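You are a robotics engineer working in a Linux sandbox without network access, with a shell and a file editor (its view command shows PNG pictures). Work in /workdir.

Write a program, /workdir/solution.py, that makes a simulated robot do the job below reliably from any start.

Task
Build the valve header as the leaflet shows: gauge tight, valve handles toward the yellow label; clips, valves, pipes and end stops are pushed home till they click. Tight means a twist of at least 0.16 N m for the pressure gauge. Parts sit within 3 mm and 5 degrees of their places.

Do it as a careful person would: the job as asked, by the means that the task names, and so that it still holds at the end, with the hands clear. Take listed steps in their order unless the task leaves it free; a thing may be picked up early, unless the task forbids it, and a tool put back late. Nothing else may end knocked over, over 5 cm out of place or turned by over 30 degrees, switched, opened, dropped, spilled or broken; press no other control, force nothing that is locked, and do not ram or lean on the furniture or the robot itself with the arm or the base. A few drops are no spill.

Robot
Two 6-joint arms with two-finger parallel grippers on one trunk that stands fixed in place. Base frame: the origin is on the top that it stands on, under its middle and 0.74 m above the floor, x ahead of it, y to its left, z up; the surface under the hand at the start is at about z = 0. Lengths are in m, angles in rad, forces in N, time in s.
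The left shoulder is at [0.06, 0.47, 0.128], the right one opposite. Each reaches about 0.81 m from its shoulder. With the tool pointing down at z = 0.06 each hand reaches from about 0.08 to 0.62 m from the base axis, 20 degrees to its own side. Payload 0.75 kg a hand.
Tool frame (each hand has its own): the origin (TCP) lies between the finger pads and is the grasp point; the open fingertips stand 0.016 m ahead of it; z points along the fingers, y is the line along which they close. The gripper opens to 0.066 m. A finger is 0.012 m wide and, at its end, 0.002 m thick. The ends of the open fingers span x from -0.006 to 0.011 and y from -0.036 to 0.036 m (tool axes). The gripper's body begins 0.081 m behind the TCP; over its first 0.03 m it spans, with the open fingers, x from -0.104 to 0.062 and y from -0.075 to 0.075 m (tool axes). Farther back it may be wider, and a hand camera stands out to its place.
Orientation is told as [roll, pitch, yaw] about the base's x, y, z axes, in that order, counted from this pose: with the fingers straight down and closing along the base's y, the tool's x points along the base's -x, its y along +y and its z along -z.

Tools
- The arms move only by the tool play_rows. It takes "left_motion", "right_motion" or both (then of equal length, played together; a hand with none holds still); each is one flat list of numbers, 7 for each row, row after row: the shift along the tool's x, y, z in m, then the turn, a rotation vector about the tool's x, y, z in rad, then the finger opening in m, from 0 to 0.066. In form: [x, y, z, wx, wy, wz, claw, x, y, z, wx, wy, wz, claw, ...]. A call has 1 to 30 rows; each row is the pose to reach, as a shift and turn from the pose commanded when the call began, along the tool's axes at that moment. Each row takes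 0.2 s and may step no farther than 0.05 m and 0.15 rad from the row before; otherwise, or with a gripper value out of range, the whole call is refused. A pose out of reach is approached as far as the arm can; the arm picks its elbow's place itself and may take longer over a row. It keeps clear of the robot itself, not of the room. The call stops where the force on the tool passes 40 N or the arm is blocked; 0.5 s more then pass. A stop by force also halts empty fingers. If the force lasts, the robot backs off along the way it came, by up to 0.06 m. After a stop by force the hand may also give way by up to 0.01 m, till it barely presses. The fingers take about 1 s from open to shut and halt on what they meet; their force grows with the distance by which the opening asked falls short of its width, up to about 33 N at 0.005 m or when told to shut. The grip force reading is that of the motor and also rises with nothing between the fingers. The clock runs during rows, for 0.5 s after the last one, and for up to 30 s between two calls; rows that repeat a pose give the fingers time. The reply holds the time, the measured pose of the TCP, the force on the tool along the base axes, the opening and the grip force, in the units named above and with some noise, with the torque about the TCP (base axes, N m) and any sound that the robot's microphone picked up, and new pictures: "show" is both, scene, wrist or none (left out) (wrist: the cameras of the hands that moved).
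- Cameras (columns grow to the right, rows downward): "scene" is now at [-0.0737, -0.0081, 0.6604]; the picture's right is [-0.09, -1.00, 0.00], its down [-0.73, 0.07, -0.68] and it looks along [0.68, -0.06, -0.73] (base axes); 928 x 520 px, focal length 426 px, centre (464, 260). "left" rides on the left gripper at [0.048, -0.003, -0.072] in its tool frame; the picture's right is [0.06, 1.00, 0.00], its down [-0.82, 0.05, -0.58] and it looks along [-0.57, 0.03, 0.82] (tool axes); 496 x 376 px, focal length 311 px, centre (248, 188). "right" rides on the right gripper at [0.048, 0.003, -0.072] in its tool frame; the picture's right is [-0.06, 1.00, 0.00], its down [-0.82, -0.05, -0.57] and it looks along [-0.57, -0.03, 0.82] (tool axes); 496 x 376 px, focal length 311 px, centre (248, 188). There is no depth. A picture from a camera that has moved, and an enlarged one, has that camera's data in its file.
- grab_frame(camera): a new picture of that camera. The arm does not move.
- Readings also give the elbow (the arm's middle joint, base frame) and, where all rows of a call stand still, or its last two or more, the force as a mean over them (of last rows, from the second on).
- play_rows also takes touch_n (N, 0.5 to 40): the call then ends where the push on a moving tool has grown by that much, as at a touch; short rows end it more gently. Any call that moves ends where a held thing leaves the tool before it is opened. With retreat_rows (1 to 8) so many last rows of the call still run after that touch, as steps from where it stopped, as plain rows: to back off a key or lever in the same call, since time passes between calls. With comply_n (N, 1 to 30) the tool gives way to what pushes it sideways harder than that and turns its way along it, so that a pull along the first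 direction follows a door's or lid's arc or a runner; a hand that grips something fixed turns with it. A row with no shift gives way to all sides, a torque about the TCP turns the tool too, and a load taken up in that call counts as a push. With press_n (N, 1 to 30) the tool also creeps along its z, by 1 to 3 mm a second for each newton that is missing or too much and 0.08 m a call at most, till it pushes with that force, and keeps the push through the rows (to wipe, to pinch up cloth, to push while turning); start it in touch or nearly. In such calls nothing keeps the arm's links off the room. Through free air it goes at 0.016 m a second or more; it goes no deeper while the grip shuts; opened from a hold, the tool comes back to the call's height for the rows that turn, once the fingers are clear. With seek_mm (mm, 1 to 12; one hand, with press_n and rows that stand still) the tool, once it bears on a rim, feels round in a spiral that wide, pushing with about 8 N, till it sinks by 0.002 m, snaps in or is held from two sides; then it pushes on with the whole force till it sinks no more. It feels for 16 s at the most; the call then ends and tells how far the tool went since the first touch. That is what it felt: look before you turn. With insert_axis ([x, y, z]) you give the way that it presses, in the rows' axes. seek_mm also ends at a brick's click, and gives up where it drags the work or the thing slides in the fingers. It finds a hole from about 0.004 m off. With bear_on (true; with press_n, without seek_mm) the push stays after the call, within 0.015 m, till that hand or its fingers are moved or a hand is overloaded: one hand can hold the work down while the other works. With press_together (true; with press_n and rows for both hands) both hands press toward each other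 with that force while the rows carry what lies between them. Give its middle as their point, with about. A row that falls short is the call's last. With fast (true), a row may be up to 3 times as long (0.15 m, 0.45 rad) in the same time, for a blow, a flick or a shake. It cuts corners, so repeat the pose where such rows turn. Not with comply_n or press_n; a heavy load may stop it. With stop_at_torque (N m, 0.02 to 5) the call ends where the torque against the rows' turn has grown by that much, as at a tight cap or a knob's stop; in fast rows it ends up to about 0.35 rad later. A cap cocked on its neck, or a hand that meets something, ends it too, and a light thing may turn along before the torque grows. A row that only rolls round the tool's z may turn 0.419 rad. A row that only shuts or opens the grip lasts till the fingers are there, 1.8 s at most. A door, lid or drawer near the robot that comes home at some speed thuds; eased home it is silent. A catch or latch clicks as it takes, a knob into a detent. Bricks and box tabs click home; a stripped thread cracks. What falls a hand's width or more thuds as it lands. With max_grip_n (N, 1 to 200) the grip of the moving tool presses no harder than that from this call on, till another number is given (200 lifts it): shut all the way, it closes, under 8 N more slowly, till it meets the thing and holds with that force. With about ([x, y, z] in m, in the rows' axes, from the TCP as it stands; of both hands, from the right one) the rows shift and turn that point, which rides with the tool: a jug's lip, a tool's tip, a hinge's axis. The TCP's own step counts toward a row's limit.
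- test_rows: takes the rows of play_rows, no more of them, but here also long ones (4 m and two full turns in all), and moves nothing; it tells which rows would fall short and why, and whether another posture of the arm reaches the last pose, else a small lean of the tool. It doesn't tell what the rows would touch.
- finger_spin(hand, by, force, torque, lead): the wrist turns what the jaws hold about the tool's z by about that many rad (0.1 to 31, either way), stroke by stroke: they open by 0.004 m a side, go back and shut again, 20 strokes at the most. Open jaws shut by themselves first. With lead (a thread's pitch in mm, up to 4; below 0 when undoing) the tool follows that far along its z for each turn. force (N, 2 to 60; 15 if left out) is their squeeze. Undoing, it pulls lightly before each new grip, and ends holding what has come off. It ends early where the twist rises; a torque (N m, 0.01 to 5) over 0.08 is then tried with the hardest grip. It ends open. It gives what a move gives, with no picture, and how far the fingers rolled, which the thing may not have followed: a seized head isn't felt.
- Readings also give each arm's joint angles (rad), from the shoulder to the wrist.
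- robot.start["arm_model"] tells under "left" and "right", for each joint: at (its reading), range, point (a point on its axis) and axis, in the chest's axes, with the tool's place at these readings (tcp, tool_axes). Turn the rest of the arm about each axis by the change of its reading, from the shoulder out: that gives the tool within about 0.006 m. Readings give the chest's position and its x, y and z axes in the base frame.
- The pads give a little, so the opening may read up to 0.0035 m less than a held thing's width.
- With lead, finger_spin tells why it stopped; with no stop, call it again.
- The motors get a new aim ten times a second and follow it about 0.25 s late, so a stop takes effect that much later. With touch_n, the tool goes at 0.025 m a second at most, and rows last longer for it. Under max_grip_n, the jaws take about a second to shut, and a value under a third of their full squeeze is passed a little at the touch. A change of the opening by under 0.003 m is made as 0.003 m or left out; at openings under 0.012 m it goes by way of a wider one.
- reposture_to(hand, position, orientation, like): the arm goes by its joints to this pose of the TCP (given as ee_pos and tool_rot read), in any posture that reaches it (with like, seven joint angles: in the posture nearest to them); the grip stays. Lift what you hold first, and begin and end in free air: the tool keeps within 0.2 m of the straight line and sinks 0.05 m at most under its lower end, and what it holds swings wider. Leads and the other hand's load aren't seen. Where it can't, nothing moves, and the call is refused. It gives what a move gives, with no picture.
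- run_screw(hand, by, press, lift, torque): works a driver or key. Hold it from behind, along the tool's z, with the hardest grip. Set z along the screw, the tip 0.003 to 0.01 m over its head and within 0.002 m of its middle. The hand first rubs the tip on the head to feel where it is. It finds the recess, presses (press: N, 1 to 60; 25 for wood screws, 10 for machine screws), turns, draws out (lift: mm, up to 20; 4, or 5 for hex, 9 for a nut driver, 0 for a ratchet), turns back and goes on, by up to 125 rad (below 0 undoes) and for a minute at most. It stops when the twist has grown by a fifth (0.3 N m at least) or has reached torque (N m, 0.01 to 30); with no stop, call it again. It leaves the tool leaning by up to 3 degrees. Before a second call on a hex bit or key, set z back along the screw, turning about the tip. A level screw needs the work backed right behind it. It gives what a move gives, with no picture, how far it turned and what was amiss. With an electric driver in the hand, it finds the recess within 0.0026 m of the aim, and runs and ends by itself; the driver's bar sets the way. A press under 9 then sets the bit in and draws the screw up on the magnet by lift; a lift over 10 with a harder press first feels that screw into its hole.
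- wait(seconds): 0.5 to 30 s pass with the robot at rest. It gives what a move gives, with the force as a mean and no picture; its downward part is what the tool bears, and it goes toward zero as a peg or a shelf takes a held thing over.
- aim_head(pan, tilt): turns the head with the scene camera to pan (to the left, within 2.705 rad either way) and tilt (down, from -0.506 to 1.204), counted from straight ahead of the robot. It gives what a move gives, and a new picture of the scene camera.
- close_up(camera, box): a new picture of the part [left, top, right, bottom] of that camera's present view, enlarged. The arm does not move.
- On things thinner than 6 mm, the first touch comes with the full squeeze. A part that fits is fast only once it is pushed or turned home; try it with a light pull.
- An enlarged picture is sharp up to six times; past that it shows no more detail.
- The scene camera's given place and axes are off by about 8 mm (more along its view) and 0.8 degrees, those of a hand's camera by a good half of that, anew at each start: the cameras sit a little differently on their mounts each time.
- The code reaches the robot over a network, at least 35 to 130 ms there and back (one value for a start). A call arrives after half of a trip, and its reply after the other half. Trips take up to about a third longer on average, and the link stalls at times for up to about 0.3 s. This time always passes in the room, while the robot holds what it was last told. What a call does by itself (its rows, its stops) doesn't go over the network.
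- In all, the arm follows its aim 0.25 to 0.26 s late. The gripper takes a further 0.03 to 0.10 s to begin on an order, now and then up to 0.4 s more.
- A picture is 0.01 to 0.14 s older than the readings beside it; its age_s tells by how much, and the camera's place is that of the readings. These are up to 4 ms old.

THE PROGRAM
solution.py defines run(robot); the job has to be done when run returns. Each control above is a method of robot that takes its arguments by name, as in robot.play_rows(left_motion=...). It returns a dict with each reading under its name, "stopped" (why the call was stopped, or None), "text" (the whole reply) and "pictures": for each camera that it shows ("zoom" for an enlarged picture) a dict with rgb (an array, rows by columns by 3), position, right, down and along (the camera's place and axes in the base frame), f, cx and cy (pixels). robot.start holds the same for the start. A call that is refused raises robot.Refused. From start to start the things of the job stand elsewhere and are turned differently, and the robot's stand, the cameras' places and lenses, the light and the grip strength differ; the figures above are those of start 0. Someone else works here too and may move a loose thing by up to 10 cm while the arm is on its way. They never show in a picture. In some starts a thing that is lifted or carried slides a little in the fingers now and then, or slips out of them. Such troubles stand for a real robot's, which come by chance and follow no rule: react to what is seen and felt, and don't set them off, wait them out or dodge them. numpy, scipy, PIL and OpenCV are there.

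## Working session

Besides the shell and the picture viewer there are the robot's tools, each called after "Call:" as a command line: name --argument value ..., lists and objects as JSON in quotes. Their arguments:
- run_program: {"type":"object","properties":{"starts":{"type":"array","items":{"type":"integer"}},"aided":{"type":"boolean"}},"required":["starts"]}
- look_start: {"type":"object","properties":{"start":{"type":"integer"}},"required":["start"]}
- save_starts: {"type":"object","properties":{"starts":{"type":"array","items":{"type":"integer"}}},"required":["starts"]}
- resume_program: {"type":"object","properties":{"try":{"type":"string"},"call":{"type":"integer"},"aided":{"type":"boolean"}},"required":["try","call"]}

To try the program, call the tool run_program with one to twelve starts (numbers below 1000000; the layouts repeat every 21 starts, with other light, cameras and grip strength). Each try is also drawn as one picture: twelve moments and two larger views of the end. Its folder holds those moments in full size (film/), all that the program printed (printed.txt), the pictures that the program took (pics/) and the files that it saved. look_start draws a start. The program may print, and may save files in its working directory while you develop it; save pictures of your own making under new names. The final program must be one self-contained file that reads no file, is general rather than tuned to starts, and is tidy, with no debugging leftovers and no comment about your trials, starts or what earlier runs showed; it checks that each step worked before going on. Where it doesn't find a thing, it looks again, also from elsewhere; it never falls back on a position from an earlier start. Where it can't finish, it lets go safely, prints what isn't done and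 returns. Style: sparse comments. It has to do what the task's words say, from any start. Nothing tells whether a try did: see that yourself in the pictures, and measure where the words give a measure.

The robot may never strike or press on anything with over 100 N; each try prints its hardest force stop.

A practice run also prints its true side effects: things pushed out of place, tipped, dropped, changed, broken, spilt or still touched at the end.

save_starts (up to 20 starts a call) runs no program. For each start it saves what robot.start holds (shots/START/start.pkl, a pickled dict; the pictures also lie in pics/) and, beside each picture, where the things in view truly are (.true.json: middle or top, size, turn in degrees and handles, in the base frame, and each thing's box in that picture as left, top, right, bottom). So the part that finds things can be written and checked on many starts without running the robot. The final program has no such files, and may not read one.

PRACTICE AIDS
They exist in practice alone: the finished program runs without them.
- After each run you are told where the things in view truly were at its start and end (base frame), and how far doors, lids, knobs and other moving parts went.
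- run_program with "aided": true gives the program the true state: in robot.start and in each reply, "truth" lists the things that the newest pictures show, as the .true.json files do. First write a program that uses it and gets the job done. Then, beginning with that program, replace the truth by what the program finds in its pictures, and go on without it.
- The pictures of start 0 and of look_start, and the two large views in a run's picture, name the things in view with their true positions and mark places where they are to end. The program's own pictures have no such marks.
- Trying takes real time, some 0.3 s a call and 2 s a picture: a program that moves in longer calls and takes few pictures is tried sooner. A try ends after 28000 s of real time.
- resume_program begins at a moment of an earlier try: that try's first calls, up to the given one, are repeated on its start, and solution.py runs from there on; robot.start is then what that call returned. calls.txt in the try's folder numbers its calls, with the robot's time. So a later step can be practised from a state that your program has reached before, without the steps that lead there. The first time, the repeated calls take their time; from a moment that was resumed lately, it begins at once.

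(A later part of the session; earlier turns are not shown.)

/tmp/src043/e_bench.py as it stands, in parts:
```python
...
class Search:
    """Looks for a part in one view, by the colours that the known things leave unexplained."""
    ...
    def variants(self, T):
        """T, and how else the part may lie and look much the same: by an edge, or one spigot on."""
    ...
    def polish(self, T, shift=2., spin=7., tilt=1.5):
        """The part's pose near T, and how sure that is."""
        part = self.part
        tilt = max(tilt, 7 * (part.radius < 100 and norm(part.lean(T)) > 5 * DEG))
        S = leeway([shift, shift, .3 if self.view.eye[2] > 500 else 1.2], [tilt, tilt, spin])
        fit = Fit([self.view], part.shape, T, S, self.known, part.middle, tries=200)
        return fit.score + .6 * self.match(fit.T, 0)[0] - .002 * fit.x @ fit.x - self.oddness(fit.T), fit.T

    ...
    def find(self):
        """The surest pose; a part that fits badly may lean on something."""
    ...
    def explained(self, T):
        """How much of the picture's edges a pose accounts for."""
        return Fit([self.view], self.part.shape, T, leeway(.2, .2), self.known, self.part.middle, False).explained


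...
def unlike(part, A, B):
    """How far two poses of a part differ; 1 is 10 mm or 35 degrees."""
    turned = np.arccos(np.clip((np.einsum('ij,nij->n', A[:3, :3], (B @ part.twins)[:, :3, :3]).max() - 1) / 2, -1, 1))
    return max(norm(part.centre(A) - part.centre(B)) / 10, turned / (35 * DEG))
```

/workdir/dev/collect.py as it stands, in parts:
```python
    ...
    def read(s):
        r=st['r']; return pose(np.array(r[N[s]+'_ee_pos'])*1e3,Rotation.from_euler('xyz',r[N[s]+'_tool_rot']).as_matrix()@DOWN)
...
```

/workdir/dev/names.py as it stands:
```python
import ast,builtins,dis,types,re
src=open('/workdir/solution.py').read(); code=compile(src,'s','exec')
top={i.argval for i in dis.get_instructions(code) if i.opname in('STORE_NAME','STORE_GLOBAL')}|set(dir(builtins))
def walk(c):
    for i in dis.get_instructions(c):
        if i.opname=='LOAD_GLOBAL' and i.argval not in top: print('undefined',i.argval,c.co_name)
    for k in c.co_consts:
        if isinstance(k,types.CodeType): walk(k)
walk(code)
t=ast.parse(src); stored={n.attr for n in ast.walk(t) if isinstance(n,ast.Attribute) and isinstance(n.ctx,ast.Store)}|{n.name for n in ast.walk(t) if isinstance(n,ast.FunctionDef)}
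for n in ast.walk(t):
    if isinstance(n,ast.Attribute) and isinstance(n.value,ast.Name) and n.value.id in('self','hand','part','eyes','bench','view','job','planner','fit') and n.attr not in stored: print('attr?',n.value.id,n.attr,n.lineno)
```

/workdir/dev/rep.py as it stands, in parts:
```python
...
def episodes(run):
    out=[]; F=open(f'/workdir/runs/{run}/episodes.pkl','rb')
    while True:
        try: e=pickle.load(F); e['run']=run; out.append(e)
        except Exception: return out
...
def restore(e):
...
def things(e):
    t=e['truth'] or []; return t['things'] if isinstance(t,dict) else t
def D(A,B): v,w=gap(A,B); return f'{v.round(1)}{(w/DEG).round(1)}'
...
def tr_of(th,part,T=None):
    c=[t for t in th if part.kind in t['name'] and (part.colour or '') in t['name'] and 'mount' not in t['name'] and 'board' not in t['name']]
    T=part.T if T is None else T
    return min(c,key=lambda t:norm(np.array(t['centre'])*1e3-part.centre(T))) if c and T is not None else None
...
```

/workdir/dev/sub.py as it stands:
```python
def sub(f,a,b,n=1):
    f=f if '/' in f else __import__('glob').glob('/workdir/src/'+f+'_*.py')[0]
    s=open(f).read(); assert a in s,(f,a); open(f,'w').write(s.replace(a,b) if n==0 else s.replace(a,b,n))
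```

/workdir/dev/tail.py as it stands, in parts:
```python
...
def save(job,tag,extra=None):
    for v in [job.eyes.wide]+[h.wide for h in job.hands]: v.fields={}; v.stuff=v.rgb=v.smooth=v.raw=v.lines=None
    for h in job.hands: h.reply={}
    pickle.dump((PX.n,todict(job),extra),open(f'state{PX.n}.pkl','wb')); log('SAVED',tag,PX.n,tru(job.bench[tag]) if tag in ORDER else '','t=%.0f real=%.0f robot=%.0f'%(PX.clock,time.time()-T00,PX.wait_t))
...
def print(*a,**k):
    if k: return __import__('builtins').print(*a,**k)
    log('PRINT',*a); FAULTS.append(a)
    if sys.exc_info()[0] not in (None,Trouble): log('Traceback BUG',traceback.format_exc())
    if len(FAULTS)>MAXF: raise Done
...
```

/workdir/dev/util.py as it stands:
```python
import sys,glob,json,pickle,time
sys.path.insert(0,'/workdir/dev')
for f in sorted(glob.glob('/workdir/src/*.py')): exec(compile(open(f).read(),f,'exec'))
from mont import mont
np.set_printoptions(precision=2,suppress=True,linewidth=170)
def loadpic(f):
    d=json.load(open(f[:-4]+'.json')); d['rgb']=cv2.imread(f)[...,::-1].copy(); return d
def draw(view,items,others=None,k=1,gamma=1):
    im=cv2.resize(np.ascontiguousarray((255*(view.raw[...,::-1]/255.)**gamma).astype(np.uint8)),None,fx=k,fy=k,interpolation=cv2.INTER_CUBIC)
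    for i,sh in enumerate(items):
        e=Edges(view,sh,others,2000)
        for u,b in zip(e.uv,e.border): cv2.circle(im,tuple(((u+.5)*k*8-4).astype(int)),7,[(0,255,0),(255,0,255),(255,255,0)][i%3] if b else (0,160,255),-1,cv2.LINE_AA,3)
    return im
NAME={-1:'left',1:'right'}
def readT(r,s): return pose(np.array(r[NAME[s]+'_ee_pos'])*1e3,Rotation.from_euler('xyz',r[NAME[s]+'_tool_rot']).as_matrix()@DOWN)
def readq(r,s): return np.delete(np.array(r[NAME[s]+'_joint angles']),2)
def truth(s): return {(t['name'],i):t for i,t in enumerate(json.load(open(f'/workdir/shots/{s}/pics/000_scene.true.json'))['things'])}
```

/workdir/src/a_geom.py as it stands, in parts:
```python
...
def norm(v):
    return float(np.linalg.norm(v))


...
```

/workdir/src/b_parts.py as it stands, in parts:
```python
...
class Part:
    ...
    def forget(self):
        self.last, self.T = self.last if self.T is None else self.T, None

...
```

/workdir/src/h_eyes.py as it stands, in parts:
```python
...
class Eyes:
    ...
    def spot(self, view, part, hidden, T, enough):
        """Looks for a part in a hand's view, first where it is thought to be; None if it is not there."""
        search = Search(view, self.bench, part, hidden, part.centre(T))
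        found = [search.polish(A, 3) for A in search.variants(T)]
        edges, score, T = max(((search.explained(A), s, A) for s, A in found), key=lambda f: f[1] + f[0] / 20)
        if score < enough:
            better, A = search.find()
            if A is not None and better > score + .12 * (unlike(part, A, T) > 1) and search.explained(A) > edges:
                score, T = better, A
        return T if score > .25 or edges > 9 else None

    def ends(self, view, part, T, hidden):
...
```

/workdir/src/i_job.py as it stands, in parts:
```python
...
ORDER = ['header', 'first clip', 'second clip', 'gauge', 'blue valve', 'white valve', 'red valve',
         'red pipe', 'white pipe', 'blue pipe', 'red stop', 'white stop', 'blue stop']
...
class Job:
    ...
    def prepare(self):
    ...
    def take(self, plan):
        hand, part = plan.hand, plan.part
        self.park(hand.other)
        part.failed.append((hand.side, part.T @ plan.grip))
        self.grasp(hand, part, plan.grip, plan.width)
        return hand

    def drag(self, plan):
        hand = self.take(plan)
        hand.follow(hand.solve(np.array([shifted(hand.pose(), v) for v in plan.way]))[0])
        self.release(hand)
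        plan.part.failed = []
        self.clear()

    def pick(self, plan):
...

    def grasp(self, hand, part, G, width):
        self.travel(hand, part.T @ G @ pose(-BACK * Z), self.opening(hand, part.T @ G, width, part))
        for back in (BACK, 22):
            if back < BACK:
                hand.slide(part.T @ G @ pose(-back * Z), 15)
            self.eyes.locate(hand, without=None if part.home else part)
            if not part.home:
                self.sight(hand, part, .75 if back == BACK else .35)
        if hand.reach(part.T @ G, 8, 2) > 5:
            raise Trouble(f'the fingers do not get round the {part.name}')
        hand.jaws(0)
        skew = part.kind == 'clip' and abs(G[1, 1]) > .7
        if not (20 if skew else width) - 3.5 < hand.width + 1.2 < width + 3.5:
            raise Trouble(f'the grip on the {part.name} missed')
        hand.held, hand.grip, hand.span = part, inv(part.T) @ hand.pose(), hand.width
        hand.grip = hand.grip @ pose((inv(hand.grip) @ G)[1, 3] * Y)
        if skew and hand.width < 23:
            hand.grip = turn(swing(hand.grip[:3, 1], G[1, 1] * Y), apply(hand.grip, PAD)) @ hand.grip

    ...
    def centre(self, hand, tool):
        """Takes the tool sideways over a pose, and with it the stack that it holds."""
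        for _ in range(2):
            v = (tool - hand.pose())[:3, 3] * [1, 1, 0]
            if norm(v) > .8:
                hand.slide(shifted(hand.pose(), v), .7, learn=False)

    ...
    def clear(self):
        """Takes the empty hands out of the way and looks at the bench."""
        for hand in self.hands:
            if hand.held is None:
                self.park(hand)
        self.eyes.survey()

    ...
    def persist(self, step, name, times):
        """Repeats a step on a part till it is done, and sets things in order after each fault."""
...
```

View /workdir/view/m.png

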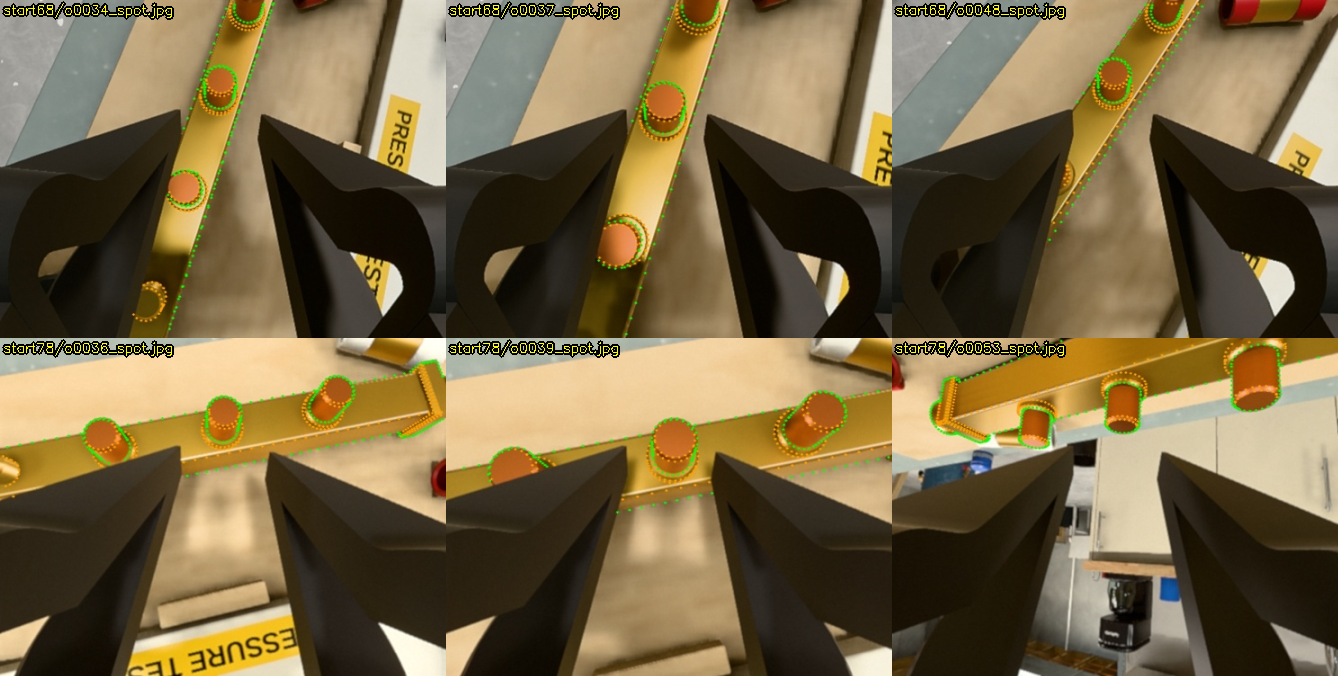

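```bash
cd /workdir; cat src/g_plan.py; sed -n 1,60p src/d_arm.py
```

```text
# ---------------------------------------------------------------- grips and plans

PAD, TIP = np.array([3., 0, 7]), np.array([3., 0, 15])
BACK, SPARE, SNUG = 55., 12., 7.
REGRIP, HARD = 6., 20.
SLIDE, LIFT, PLACE = range(3)
# how far over its seat a part meets the rim
DEPTH = {'header': 26., 'clip': 7.5, 'gauge': 6., 'valve': 16.5, 'pipe': 18.5, 'stop': 15.5}


class Grips:
    """Tool poses in a part's axes, as kinds by twins, with their widths and costs; firm ones will do to fit it."""

    def __init__(self, part):
        rows = []
        for centre, across, width, cost, firm, *shallow in self.pinches(part):
            along = unit(np.cross(across, -Z if abs(across[2]) < .9 else X))
            base = np.c_[along, across, np.cross(along, across)]
            for pitch in np.arange(-180, 180, 7.5 if part.kind == 'valve' else 5.625 if part.round else 11.25):
                for flip in (0, PI)[:1 if part.round and abs(across[2]) < .9 else 2]:
                    R = base @ rot(pitch * DEG * Y) @ rot(flip * Z)
                    rows.append((pose(centre - R @ (PAD + sum(shallow) * Z), R), width, cost, firm))
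        T, self.width, self.cost, self.firm = (np.array(a) for a in zip(*rows))
        free = np.ones(len(T), bool)
        for back in (0, 8, 18, 32):
            P = hand_points(T @ pose(-back * Z), np.minimum(self.width + SPARE, OPEN))
            free &= (part.shape.distance(P.reshape(-1, 3)).min(0).reshape(len(T), -1) - HAND[:, 4] - WARY[:len(HAND)] / 2).min(1) > .3
        faces = np.array([(x, s, 15 - b, .1 * b + 1.3) for b in (-2, 2, 6, 12, 20, 30) for s in (-1, 1)
                          for x in np.linspace(-3.5 - .36 * b, 9.5 + .25 * b, 5)])
        P = np.tile(faces[:, :3], (len(T), 1, 1))
        P[..., 1] *= self.width[:, None] / 2 + faces[:, 3]
        P = P @ np.swapaxes(T[:, :3, :3], 1, 2) + T[:, None, :3, 3]
        free &= part.shape.distance(P.reshape(-1, 3)).min(0).reshape(len(T), -1).min(1) > 0
        self.width, self.cost, self.firm = self.width[free], self.cost[free], self.firm[free]
        self.T = part.twins @ T[free, None]

    @staticmethod
    def pinches(part):
        p = lambda *v: np.array(v, float)
        if part.kind == 'header':
            yield from ((p(0, y, 1), X, 25.4, 0, True) for y in (-5,))
            yield from ((p(0, -23, 27.5), heading(a * DEG), 15.8, 3, True) for a in range(0, 180, 15))
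        elif part.kind == 'clip':
            yield p(0, 0, 12), X, 45, 0, True
            yield p(0, 0, 15), Y, 20, 1.5, False
            yield from ((p(0, 0, z), X, 45, 2, False, 4) for z in (5, 9))
            yield from ((p(0, 0, 15), heading((90 + a) * DEG), 20 + .65 * abs(a), 2 + abs(a) / 10, False) for a in (-32, -16, 16, 32))
            yield from ((p(15, 0, 15), heading((90 + a) * DEG), 20 + .5 * abs(a), 5 + abs(a) / 10, False, 2) for a in range(-32, 33, 16))
        elif part.kind == 'gauge':
            yield p(.8, 0, 45), Y, 50, 0, True
            yield p(.8, 0, 50), X, 22.5, 0, True
            yield from ((p(.8, 0, 45), rot(a * DEG * X) @ Y, 50, abs(a) / 30, True) for a in (-50, -25, 25, 50))
            yield from ((p(0, 0, 8), heading(a * DEG), 21.4, 4, False) for a in (60, 90, 120))
        elif part.kind == 'valve':
            yield from ((p(0, 0, 31) + 6.6 * heading(a * DEG), heading(a * DEG), 37.3, 0, True) for a in (-16.3, 0, 16.3))
            yield from ((p(0, 0, z), Y, 23, .5, True) for z in (24, 38))
            yield from ((p(0, 0, z), heading(a * DEG), 24, 2.5, z > 31) for z in (6, 55) for a in range(15, 180, 30))
            yield from ((p(0, 0, z), heading(a * DEG), 24, 4, False, 4) for z in (7, 54) for a in (-42, -9, 9, 42))
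            yield p(0, 0, 31), Z, 62, 9, False
        elif part.kind == 'pipe':
            yield from ((p(0, 0, z), Y, 16, cost, True) for z, cost in ((55, 0), (70, .3)))
        else:
            yield from ((p(0, 0, z), Y, 24, cost, True) for z, cost in ((12.5, 0), (8, .5)))
            yield p(0, 0, 11), Z, 22, 2, False
            yield p(0, 0, 16), Y, 24, 3, False, 4


def clearance(obstacles, P, radii, reach=25.):
    """Least gap between balls (poses by balls by 3) and the obstacles or the table, for each pose."""
    least = np.minimum(P[..., 2] - radii, reach)
    lo, hi = obstacles.hulls().min(1), obstacles.hulls().max(1)
    flat, r = P.reshape(-1, 3), np.broadcast_to(radii, P.shape[:-1]).ravel()
    least = least.ravel()
    pad = (r + reach)[:, None]
    upper, lower = flat + pad, flat - pad
    for k in np.flatnonzero((lo < upper.max(0)).all(1) & (hi > lower.min(0)).all(1)):
        i = np.flatnonzero(upper[:, 1] > lo[k, 1])
        i = i[(lower[i] < hi[k]).all(1) & (upper[i] > lo[k]).all(1)]
        if len(i):
            least[i] = np.minimum(least[i], obstacles.only([k]).distance(flat[i])[0] - r[i])
    return least.reshape(P.shape[:-1]).min(-1)


def lift_of(part):
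    return max(DEPTH[part.kind] + 12, 22)


def free_spots(bench, part):
    """A level spot with room for a part in each zone of the table."""
    tall = bench.shape(part)
    tall = tall.only(tall.hulls()[..., 2].max(1) > BOARD_TOP + 3)
    spots = np.array([(x, y, 0.) for x in np.arange(300, 601, 20) for y in np.arange(-480, 481, 20)])
    spots[:, 2] = [bench.ground(p) for p in spots]
    margin = min(part.radius, 40) + 22
    level = [all(bench.ground(p + margin * heading(a)) == p[2] for a in np.arange(8) * PI / 4) for p in spots]
    space = tall.distance(spots + 12 * Z).min(0)
    merit = np.where(level & (space > margin - 5) & (spots[:, 2] <= BOARD_TOP), np.minimum(space, 75), -np.inf)
    merit -= ramp(np.hypot(spots[:, 0] - 60, np.abs(spots[:, 1]) - 470), 480, 720) * 25
    if part.T is not None:
        merit -= np.linalg.norm(spots - part.centre(), axis=1) / 40
    zone = np.digitize(spots[:, 1], [-330, -170, -50, 50, 170, 330]) + 7 * ((spots[:, 0] < MIDDLE[0]) & (np.abs(spots[:, 1]) < 330))
    best = [np.where(zone == z, merit, -np.inf) for z in np.unique(zone)]
    return [spots[m.argmax()] for m in best if m.max() > -np.inf]


def drag_way(bench, part, side):
    """Shifts along which the header can be slid toward a shoulder, round what is in the way, and the toll up to each."""
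    shifts = np.mgrid[-200:201:8, -200:201:8, :1].reshape(3, -1).T.astype(float)
    shifts = shifts[np.argsort(np.linalg.norm(shifts, axis=1))]
    near = bench.shape(part)
    near = near.only(near.hulls()[..., 2].max(1) > part.foot(part.T) + 3)
    gaps = clearance(near, apply(part.T, np.outer(np.linspace(-156, 138, 50), Y)) + shifts[:, None], 15.)
    ground = bench.ground(part.centre() + shifts)
    free = (gaps > min(3, gaps[0] - .5)) & (ground == ground[0])
    steps = cdist(shifts[free], shifts[free])
    cost, before = dijkstra((steps < 12) * steps * (1 + 4 * ramp(gaps[free], 10, 3)), indices=0, return_predecessors=True)
    way = [(np.maximum(stretch(side, part.centre() + shifts[free]), 580) + cost / 12).argmin()]
    while way[0]:
        way.insert(0, before[way[0]])
    return shifts[free][way], cost[way] / 80


Plan = namedtuple('Plan', 'cost part hand grip width firm way', defaults=(None,) * 6)


class Planner:
    """Finds the grips, and the places to put a part down between them, that bring it to a goal."""

    def __init__(self, bench, hands, part, goals, extra=()):
        self.bench, self.hands, self.part = bench, hands, part
        self.obstacles = bench.shape(part)
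        self.grips = part.grips = getattr(part, 'grips', None) or Grips(part)
        self.goals, self.extra = goals, list(extra)
        self.finish = np.min([self.table(T, True) for T in goals], 0) + np.where(self.grips.firm, 0, np.inf)
        self.places = None
        self.own = np.array([self.grips.cost + 2 * self.alike(hand, self.grips.T, part.used).max(1) for hand in hands])

    @staticmethod
    def alike(hand, tools, earlier):
        """How often the hand has been at about each of these poses before."""
        near = lambda T: np.linalg.norm((tools - T)[..., :3, :] / [1, 1, 1, 40], axis=(-1, -2))
        return sum((np.exp(-(near(T) / .5) ** 2) for side, T in earlier if side == hand.side), np.zeros(tools.shape[:-2]))

    def rate(self, hand, tools, widths, exact, level=0., purpose=PLACE, margin=0.):
        """Cost of holding the part, and of coming and going, with each of these tool poses."""
        cost = np.full(len(tools), np.inf)
        i = np.flatnonzero(tools[:, 2, 2] < .3)
        poses = np.array([tools[i], tools[i] @ pose(-BACK * Z), pose(lift_of(self.part) * Z) @ tools[i]])
        q, room = hand.solve(poses)
        room = np.where(np.abs(q - q[0]).max((0, 2)) < 1, room.min(0), -1)
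        if self.part.weight > HEAVY and purpose != SLIDE:
            room = np.minimum(room - .15 * (purpose == PLACE), (hand.strength - hand.strain(q[2])) / 100)
            room = np.minimum(room, q[::2, :, 2].min(0) - BENT + .2 * (purpose == LIFT))
        keep = np.flatnonzero(room > 0)
        opening = np.minimum(widths[i[keep]] + SNUG, OPEN)
        gaps = (hand_points(poses[0, keep], opening)[..., 2] - (RADII + WARY)[:len(HAND)]).min(1, initial=99) - level
        keep, opening, gaps = keep[gaps > -1], opening[gaps > -1], gaps[gaps > -1]
        if exact and len(keep):
            path = np.array([q[0, keep] + s * (q[n, keep] - q[0, keep]) for n, s in ((1, 0), (1, .2), (1, .5), (1, 1), (2, 1))])
            gaps = clearance(self.obstacles, hand.points(path, opening), RADII + WARY, 6).min(0)
        i, room, lean = i[keep], room[keep], np.arccos(-tools[i[keep], 2, 2])
        tight = 2 * ramp(gaps, 3, 0) + 6 * ramp(gaps, 0, -2)
        cost[i] = np.where(gaps > -2, tight + 4 * ramp(room, .4, 0) ** 2 + margin * ramp(room, .14, .04) + .7 * lean ** 2, np.inf)
        cost[i] += 4 * ramp(q[0, keep, 2], .85, .35) ** 2
        if purpose != PLACE:
            cost += 4 * ramp(tools[:, 2, :3] @ hand.lens[:3, 2], -.65, -.1)
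        else:
            cost[i] += 3 * ramp(q[0, keep, 2], 1.15, .7)
        return cost

    def costs(self, hand, T, exact, purpose):
        g = self.grips
        level = 0 if exact else apply(T, self.part.skin)[:, 2].min()
        tools, widths = (T @ g.T).reshape(-1, 4, 4), np.repeat(g.width, g.T.shape[1])
        return self.rate(hand, tools, widths, exact, level, purpose, 8 if purpose == PLACE else 4).reshape(g.T.shape[:2])

    def table(self, T, exact):
        return np.array([self.costs(hand, T, exact, PLACE).min(1) for hand in self.hands])

    def free_places(self):
        part, out = self.part, list(self.extra)
        tall = self.obstacles.only(self.obstacles.hulls()[..., 2].max(1) > BOARD_TOP + 3)
        for spot in free_spots(self.bench, part):
            for rest in part.lying(15 if part.kind in ('valve', 'header') else 30, True):
                T = shifted(rest, spot)
                stays = rest[2, 2] > .9 or part.kind != 'header'
                if stays and tall.distance(apply(T, part.skin[::3])).min() > 8 and not self.bench.straddles(part, T):
                    out.append(T)
        return out

    def survey_places(self):
        if self.places is None:
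            self.places = self.free_places()
            self.exact = np.zeros(len(self.places), bool)
            self.tables = np.array([self.table(T, False) for T in self.places]).reshape(-1, *self.finish.shape)
            self.toll = REGRIP + np.array([self.risk(T) for T in self.places])

    def risk(self, T):
        """What speaks against leaving the part like this: it may roll, topple or catch."""
        part, upright = self.part, abs(T[2, 2]) > .9
        if part.kind == 'clip':
            return 12 if abs(T[2, 0]) > .9 else 0 if upright else 2
        return 3 * (part.round and not upright) + 1.5 * (upright and part.radius > 30) + 6 * (part.foot(T) > RAISED)

    def onward(self):
        """The cost from each place on, and from each grip on."""
        held = self.finish + self.own
        lying = np.full(len(self.places), np.inf)
        for _ in range(3 * bool(self.places)):
            lying = (self.tables + held).min((1, 2)) + self.toll
            held = np.minimum(self.finish, (self.tables + lying[:, None, None]).min(0)) + self.own
        return lying, held

    def confirmed(self, place, lying, held):
        """Checks the places of the best plan from this place on for obstacles; true if all had been checked."""
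        for _ in range(4):
            if not self.exact[place]:
                self.tables[place], self.exact[place] = self.table(self.places[place], True), True
                return False
            h, c = np.unravel_index((self.tables[place] + held).argmin(), held.shape)
            via = self.tables[:, h, c] + lying
            if self.finish[h, c] <= via.min():
                break
            place = via.argmin()
        return True

    def first_grips(self, hand, T, load):
        return self.costs(hand, T, True, load) + 2.5 * self.alike(hand, T @ self.grips.T, self.part.failed)

    def lift(self, T):
        """The best plan for lifting the part from a pose."""
        g, first = self.grips, np.array([self.first_grips(hand, T, LIFT) for hand in self.hands])
        held = self.finish + self.own
        if np.isfinite(first.min()) and (first.min(2) + held).min() > REGRIP + 1:
            self.survey_places()
            while self.places:
                lying, held = self.onward()
                h, c = np.unravel_index((first.min(2) + held).argmin(), held.shape)
                via = self.tables[:, h, c] + lying
                if self.finish[h, c] <= via.min() or self.confirmed(via.argmin(), lying, held):
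                    break
        total = first + held[..., None]
        h, c, t = np.unravel_index(total.argmin(), total.shape)
        return Plan(total.min(), self.part, self.hands[h], g.T[c, t], g.width[c], g.firm[c])

    def drag(self, hand):
        """The best plan that begins with this hand sliding the part toward its shoulder."""
        g, part, plans = self.grips, self.part, []
        (way, toll), first = drag_way(self.bench, part, hand.side), self.first_grips(hand, part.T, SLIDE)
        far = stretch(hand.side, part.centre() + way)
        for c, t in np.argwhere(np.isfinite(first)):
            q, room = hand.solve(np.array([shifted(part.T @ g.T[c, t], v) for v in way]))
            gaps = clearance(self.obstacles, hand.points(q, g.width[c]), RADII + WARY, 1)
            n = np.logical_and.accumulate((room > min(room[0], .08) - .02) & (gaps > gaps[0] - 1)).sum()
            if far[n - 1] < far[0] - 12:
                plans.append(Plan(1 + first[c, t] / 2 + toll[n - 1], part, hand, g.T[c, t], g.width[c], False, way[1:n]))
        if not plans:
            return Plan(np.inf)
        best = min(plans, key=lambda plan: plan.cost + far[len(plan.way)] / 12)
        return best._replace(cost=best.cost + min(self.lift(shifted(part.T, best.way[-1])).cost, far[len(best.way)] / 20))

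    def pick(self):
        slides = self.part.weight > HEAVY and self.part.foot(self.part.T) < RAISED
        return min([self.lift(self.part.T)] + [self.drag(hand) for hand in self.hands if slides], key=lambda plan: plan.cost)

    def put(self, hand, firm):
        """Where to take the held part (back, if nowhere else), as which twin, and whether that is a goal."""
        def best(T, exact):
            poses = T @ self.part.twins
            level = 0 if exact else apply(T, self.part.skin)[:, 2].min()
            cost = self.rate(hand, poses @ hand.grip, np.full(len(poses), hand.width), exact, level)
            cost += .1 * np.abs(hand.solve(poses @ hand.grip)[0] - hand.q).max(1)
            return cost.min(), T, self.part.twins[cost.argmin()]

        cost, *goal = min((best(T, True) for T in self.goals), key=lambda b: b[0])
        cost += 0 if firm else np.inf
        if cost > REGRIP + 2:
            self.survey_places()
            found = [best(T, False) for T in self.places]
            checked = set()
            while self.places:
                lying, held = self.onward()
                via = np.array([f[0] for f in found]) + np.minimum(lying, 80)
                i = int(via.argmin())
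                if not via[i] < cost:
                    break
                if i not in checked:
                    found[i] = best(self.places[i], True)
                    checked.add(i)
                elif self.confirmed(i, lying, held):
                    return *found[i][1:], False
        return (*goal, True) if np.isfinite(cost) else (*best(self.part.T, False)[1:], False)


def route(hand, goal, obstacles, opening):
    """Joint angles along a free way to the goal, arched as high as it needs to be."""
    def gaps(path):
        P, n = hand.points(path, opening), len(HAND)
        least = np.minimum(clearance(obstacles, P[:, :n], (RADII + WARY)[:n]), clearance(obstacles, P[:, n:], RADII[n:]))
        if hand.held is None:
            return least
        T = hand.pose(path) @ inv(hand.grip)
        P = hand.held.skin[::3] @ np.swapaxes(T[:, :3, :3], 1, 2) + T[:, None, :3, 3]
        return np.minimum(least, clearance(obstacles, P, 1.))

    def levelled(path):
        """Keeps a heavy part from tilting on the way."""
        T = hand.pose(path)
        ups = T[:, :3, :3] @ hand.grip[2, :3]
        want = ups[0] + np.outer(np.linspace(0, 1, len(path)), ups[-1] - ups[0])
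        q, room = hand.solve(np.array([nudged(A, 0, swing(a, b)) for A, a, b in zip(T, ups, want)]))
        return q if room.min() > -.03 and np.abs(np.diff(q, axis=0)).max() < .5 else path

    def spaced(corners, step):
        fine = np.concatenate([np.linspace(a, b, 30, endpoint=False) for a, b in zip(corners, corners[1:])] + [corners[-1:]])
        fine = levelled(fine) if heavy else fine
        P = hand.points(fine, opening)[:, [0, len(HAND) - 4, len(HAND) - 1]]
        way = np.r_[0, np.cumsum(np.linalg.norm(np.diff(P, axis=0), axis=-1).max(1) + 1e-6)]
        at = np.linspace(0, way[-1], int(way[-1] / step) + 2)
        return np.array([np.interp(at, way, joint) for joint in fine.T]).T, at

    def ways():
        yield [start, goal]
        heights = [hand.pose(q)[2, 3] for q in (start, goal)]
        for top in np.arange(min(heights) + 25, 380, 25):
            a, b = (hand.raised(q, max(top - z, 15)) for q, z in zip((start, goal), heights))
            yield [start, a, b, goal]
            yield [start, a, (a + b) / 2 - [0, .25, 0, 0, 0, 0], b, goal]
        for n in range(200):
            if best[1] > -3 - n / 25:
                return
            a, b = (hand.raised(q, RNG.uniform(20, 200)) for q in (start, goal))
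            via = [a + s * (b - a) + RNG.normal(size=6) * [.2, .2, .2, .3, .3, .5] - [0, .2, 0, 0, 0, 0]
                   for s in ((.5,), (.15, .85))[n % 2]]
            yield [start, a, *np.clip(via, LOW + [0, 0, .77, 0, 0, 0], HIGH), b, goal]

    start, heavy = hand.q, hand.load > HEAVY
    ends = np.minimum(gaps(np.array([start, goal])).min(), 6) - 3
    best = -np.inf, -np.inf, None
    for corners in ways():
        path, at = spaced(corners, 12)
        margin = (gaps(path) - np.minimum(ends + np.minimum(at, at[-1] - at) / 5, 16)).min()
        best = max(best, (min(margin, 0) - at[-1] / 100, margin, corners), key=lambda b: b[0])
        if margin > 0:
            break
    path, _ = spaced(best[2], 8)
    if best[1] < -8 and gaps(path).min() < 0:
        raise Trouble('no free way')
    at, i = [], 0
    while i < len(path) - 1:
        i += int(np.clip(1 + min(i, len(path) - 1 - i) / 2.5, 1, 2 if heavy else 5 if hand.held is None else 4))
        at.append(min(i, len(path) - 1))
    return path[at]


# ---------------------------------------------------------------- arm model

LEFT, RIGHT = -1, 1
BENT = 1.02
LOW = np.array([-3., -1.78, .26, -3., .22, -3.])
HIGH = np.array([3., 1.19, 3.1, 3., 2.1, 3.])
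FLANGE = np.array([[0, 0, 1.], [0, 1, 0], [-1, 0, 0]])
DOWN = np.diag([-1., 1, -1])
UPPER, FORE, TOOL = np.array([60., 0, 300]), 300., 199.7
OPEN = 66.


def shoulder(side):
    return np.array([60., -470 * side, 128])


def stretch(side, p):
    return np.linalg.norm((p - shoulder(side))[..., :2], axis=-1)


def spin(axis, a):
    R = np.zeros(np.shape(a) + (3, 3))
    i, j = (axis + 1) % 3, (axis + 2) % 3
    R[..., axis, axis] = 1
    R[..., i, i] = R[..., j, j] = np.cos(a)
    R[..., j, i], R[..., i, j] = np.sin(a), -np.sin(a)
    return R


def links(side, q):
    """Tool pose, wrist and elbow for joint angles (one set or many)."""
    q = np.moveaxis(q, -1, 0)
    A = spin(2, side * q[0]) @ spin(1, q[1])
    B = A @ spin(1, q[2] - PI / 2)
    C = B @ spin(0, side * q[3]) @ spin(1, q[4]) @ spin(0, side * q[5])
    elbow = shoulder(side) + A @ UPPER
    wrist = elbow + B[..., 0] * FORE
    T = np.zeros(C.shape[:-2] + (4, 4))
    T[..., :3, :3], T[..., :3, 3], T[..., 3, 3] = C @ FLANGE, wrist + C[..., 0] * TOOL, 1
    return T, wrist, elbow


def forward(side, q):
    return links(side, q)[0]


def inverse(side, T):
    """Joint angles for tool poses, and by how much the stretched arm falls short."""
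    C = T[..., :3, :3] @ FLANGE.T
    w = T[..., :3, 3] - C[..., 0] * TOOL - shoulder(side)
    a, r = np.arctan2(w[..., 1], w[..., 0]), np.hypot(w[..., 0], w[..., 1])
    d, upper = np.hypot(r, w[..., 2]), norm(UPPER)
    up = np.arctan2(w[..., 2], r) + np.arccos(np.clip((upper ** 2 + d ** 2 - FORE ** 2) / (2 * upper * d), -1, 1))
    rise = np.arctan2(w[..., 2] - upper * np.sin(up), r - upper * np.cos(up))
    q1 = PI / 2 - up - np.arctan2(UPPER[0], UPPER[2])
    M = np.swapaxes(spin(2, a) @ spin(1, -rise), -1, -2) @ C
    q = np.stack([side * a, q1, PI / 2 - q1 - rise, side * np.arctan2(M[..., 1, 0], -M[..., 2, 0]),
                  np.arccos(np.clip(M[..., 0, 0], -1, 1)), side * np.arctan2(M[..., 0, 1], M[..., 0, 2])], -1)
```

```bash
cd /workdir; cat dev/sub.py; cp -r src /tmp/src046; cat > /tmp/e.py <<'E'
exec(open('dev/sub.py').read())
sub('h',"""        search = Search(view, self.bench, part, hidden, part.centre(T))
        found = [search.polish(A, 3) for A in search.variants(T)]
        edges, score, T = max(((search.explained(A), s, A) for s, A in found), key=lambda f: f[1] + f[0] / 20)
        if score < enough:
            better, A = search.find()
            if A is not None and better > score + .12 * (unlike(part, A, T) > 1) and search.explained(A) > edges:
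                score, T = better, A
        return T if score > .25 or edges > 9 else None
""","""        known = part.centre(T)
        search = Search(view, self.bench, part, hidden, known)

        def likeliest(poses):
            found = [(score, search.explained(A), A) for score, A in (search.polish(A, 3) for A in poses)]
            return max(found, key=lambda f: f[0] + f[1] / 20 - .3 * (norm(part.centre(f[2]) - known) > 35))

        score, edges, T = likeliest(search.variants(T))
        better, A = search.find() if score < enough else (0, None)
        if A is not None:
            better, more, A = likeliest(search.variants(A)) if part.kind == 'header' else (better, search.explained(A), A)
            if better > score + .12 * (unlike(part, A, T) > 1) and more > edges:
                score, T = better, A
        return T if score > .25 or edges > 9 else None
""")
sub('i',"self.grasp(hand, part, plan.grip, plan.width)\n","self.grasp(hand, part, plan.grip, plan.width, 3.5 if plan.way is None else 6.5)\n")
sub('i',"def grasp(self, hand, part, G, width):","def grasp(self, hand, part, G, width, over=3.5):")
sub('i',"< hand.width + 1.2 < width + 3.5:","< hand.width + 1.2 < width + over:")
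sub('i',"        plan.part.failed = []\n        self.clear()","        plan.part.failed = []\n        plan.part.forget()\n        self.clear()")
E
python3 /tmp/e.py; cat > /tmp/t1.py <<'E'
exec(open('/workdir/dev/rep.py').read())
for run in sys.argv[1:]:
  for e in episodes(run):
    if e['name']!='spot': continue
    job,a,k=restore(e)
    view,part,hidden,T,enough=a
    if part.kind!='header': continue
    r=job.eyes.spot(*a)
    t=tr_of(things(e),part,T)
    print(run[4:],e['n'],enough,t and np.round(np.array(t['centre'])*1e3-part.centre(T)),t and np.round(np.array(t['centre'])*1e3-part.centre(r)), D(T,r))
E
(python3 /tmp/t1.py 046_start64 046_start67 > /tmp/o1 &  python3 /tmp/t1.py 046_start75 046_start68 046_start79  > /tmp/o2; wait); cat /tmp/o1 /tmp/o2 | cut -c1-110
```

```text
def sub(f,a,b,n=1):
    f=f if '/' in f else __import__('glob').glob('/workdir/src/'+f+'_*.py')[0]
    s=open(f).read(); assert a in s,(f,a); open(f,'w').write(s.replace(a,b) if n==0 else s.replace(a,b,n))
start64 34 0.75 [13.  4.  8.] [6. 4. 9.] [ 6.6 -0.5 -1. ][-0.5 -1.3 -1. ]
start64 37 0.35 [6. 4. 9.] [7. 4. 9.] [-0.6  0.1  0.3][-0.3  1.2  0.1]
start64 50 0.75 [6. 4. 9.] [6. 4. 9.] [0.5 0.7 0.1][ 0.1 -0.9  0.3]
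start64 53 0.35 [6. 3. 9.] [6. 3. 9.] [-0.2  0.2  0.3][-0.   0.1  0. ]
start64 63 0.75 [-21.  51.   9.] [10.  3. 10.] [-30.7  47.8  -0.8][0.6 0.3 0.5]
start64 71 0.75 [10.  3. 10.] [7. 4. 9.] [ 2.2 -0.4  0.6][-0.5 -0.4 -0.3]
start64 74 0.35 [7. 4. 9.] [7. 4. 9.] [0.8 0.1 0.4][-0.9 -0.3 -0. ]
start64 87 0.75 [17. 13.  6.] [8. 5. 6.] [ 9.7  8.5 -0.2][0.2 0.4 2.6]
start64 95 0.75 [10.  3.  8.] [6. 5. 9.] [ 3.5 -2.  -1.1][-0.5 -0.1 -1.1]
start64 98 0.35 [ 6.  5. 10.] [ 6.  4. 10.] [ 0.   0.4 -0. ][-0.1  0.2 -0.2]
start64 108 0.75 [-24.  50.  11.] [-25.  49.  11.] [1.  1.3 0. ][-0.2 -0.1  0.8]
start64 116 0.75 [ 6.  4. 10.] [ 6.  5. 10.] [ 0.1 -1.1 -0.5][ 0.3 -0.5 -0.6]
start64 119 0.35 [ 6.  5. 10.] [ 6.  5. 11.] [-0.2  0.2 -0.1][-0.   0.1 -0.1]
start64 128 0.75 [13.  2.  5.] [7. 5. 6.] [ 5.9 -2.3 -1.2][-0.2 -0.4 -1.1]
start64 137 0.75 [10.  3.  8.] [ 7.  5. 10.] [ 2.3 -1.9 -2.1][-1.1 -0.  -1.4]
start64 140 0.35 [ 7.  5. 10.] [ 7.  5. 11.] [ 0.4  0.3 -0.7][0.6 0.2 0.4]
start64 156 0.75 [-5.  2. 10.] [-3. -0. 10.] [-1.7  2.5 -0.9][-0.4  0.5 -0.3]
start64 159 0.35 [-3. -0. 11.] [-4. -1. 10.] [0.3 0.1 0.2][ 0.2  0.  -0.1]
start67 37 0.75 [ 4. 14.  8.] [ 3. 14.  8.] [1.  0.4 0.1][-0.   0.   0.1]
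start67 40 0.35 [ 3. 14.  8.] [ 3. 14.  8.] [ 0.2 -0.   0.1][ 0.1 -0.3  0.1]
start67 51 0.75 [ 7. 16. 11.] [ 3. 14. 10.] [4.  1.8 0.6][-0.5 -0.8  0.1]
start67 54 0.35 [ 3. 14. 10.] [ 4. 15.  9.] [-0.6 -0.5  1. ][0.  0.8 0.2]
start67 64 0.75 [ 4. 14.  9.] [ 6. 14. 10.] [-2.3 -0.  -1.1][-0.1  0.5 -0.1]
start67 67 0.35 [ 6. 14. 10.] [ 6. 14. 10.] [ 0.2 -0.2  0.1][0.1 0.5 0.1]
start75 33 0.75 [ 9. -5.  9.] [10. -6.  9.] [-1.1  1.3 -0.3][ 0.  -0.9 -0.4]
start75 36 0.35 [10. -6.  9.] [10. -6.  9.] [ 0.7 -0.1 -0.1][ 0.1 -0.2  0.6]
start75 49 0.75 [ 8. -5. 12.] [ 5. -4. 12.] [ 2.6 -1.2  0.1][ 0.1 -2.4  0. ]
start75 57 0.75 [  1. -59.  12.] [ 7. -3. 10.] [ -5.9 -56.4   2.1][-1.2  1.8  0.2]
start75 65 0.75 [ 6. -3. 12.] [ 7. -3. 12.] [-0.5  0.2 -0. ][-0.9  0.7 -0.2]
start75 68 0.35 [ 7. -3. 12.] [ 6. -3. 12.] [ 0.2  0.  -0.1][ 0.3 -0.3 -0.1]
start75 81 0.75 [ 4. -3. 13.] [ 5. -3. 12.] [-0.9 -0.1  0.7][-0.5  0.8  0.1]
start75 84 0.35 [ 5. -3. 12.] [ 5. -3. 12.] [0.1 0.1 0.7][ 0.7 -0.5  0.1]
start75 101 0.75 [-5. -4. 11.] [-5. -8. 11.] [0.4 3.7 0.1][ 0.4  0.2 -0.2]
start75 110 0.75 [-4. -9.  8.] [-5. -8. 10.] [ 1.3 -0.8 -1.8][ 1.1  0.2 -0.4]
start75 113 0.35 [-5. -8.  9.] [-6. -7. 10.] [ 0.4 -0.4 -0.4][-0.1 -0.3 -0.1]
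start68 34 0.75 [  1. -20.   9.] [ -2. -20.   9.] [ 2.9  0.2 -0.8][-0.3 -0.6  0.1]
start68 37 0.35 [ -2. -20.   9.] [ -2. -20.   9.] [-0.3 -0.2 -0. ][-0.1 -0.1 -0.1]
start68 48 0.75 [ -2. -20.   9.] [ -1. -19.  10.] [-0.8 -1.  -0.2][-0.1 -0.  -0.6]
start68 55 0.75 [-1. 36.  9.] [ 0. 35.  9.] [-1.   1.3 -0. ][0.  0.4 0.4]
start68 61 0.75 [  1. -20.  10.] [ -1. -18.   8.] [ 1.5 -1.9  1.3][ 0.8  0.5 -0.4]
start68 64 0.35 [ -1. -18.   8.] [ -0. -18.   8.] [-0.3 -0.1  0. ][-0.2 -0.2 -0.4]
start68 75 0.75 [  2. -18.   9.] [  0. -17.   9.] [ 1.6 -0.8  0.3][-0.2  0.1 -1.8]
start68 78 0.35 [  0. -17.   9.] [  0. -17.   9.] [ 0.2 -0.6 -0.1][-0.2 -0.3  0. ]
start79 36 0.75 [10. -7.  9.] [ 9. -6.  9.] [ 0.9 -0.5 -0.8][-0.2 -0.3 -0.1]
start79 39 0.35 [ 9. -6.  9.] [ 8. -6.  9.] [ 0.9 -0.3 -0.2][-0.5 -1.7 -0. ]
start79 50 0.75 [ 9. -7.  9.] [ 8. -6. 10.] [ 1.8 -0.3 -1.3][0.8 0.3 0.2]
start79 53 0.35 [ 8. -6. 10.] [ 7. -6. 11.] [ 0.2 -0.4 -0.6][-0.6  0.2 -0.4]
start79 65 0.75 [ 7. -7. 11.] [ 7. -6.  9.] [ 0.1 -0.5  1.8][ 0.1 -0.5 -0.2]
start79 68 0.35 [ 7. -6.  9.] [ 7. -6.  9.] [0.1 0.1 0.2][ 0.  -0.1 -0. ]
```

```bash
cd /workdir; cat > dev/full.py <<'E'
def finish(job):
    for name in ORDER:
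        part=job.bench[name]
        if not part.home:
            job.persist(job.install,name,20)
            if 'valve' in name: job.persist(job.square,name,6)
            save(job,name)
    for name in ORDER[-3:]: job.persist(job.upright,name,4)
def main(robot):
    job=Job(robot); job.prepare(); save(job,'prep'); finish(job)
E
./mk.sh dev/tail.py dev/full.py; cat mk.sh; df -h /workdir | tail -1; du -sh runs
```

```text
#!/bin/bash
cd /workdir; cat src/*.py "$@" > solution.py
python3 dev/names.py
/dev/vda        252G  9.6G   72G  12% /
8.0G	runs
```

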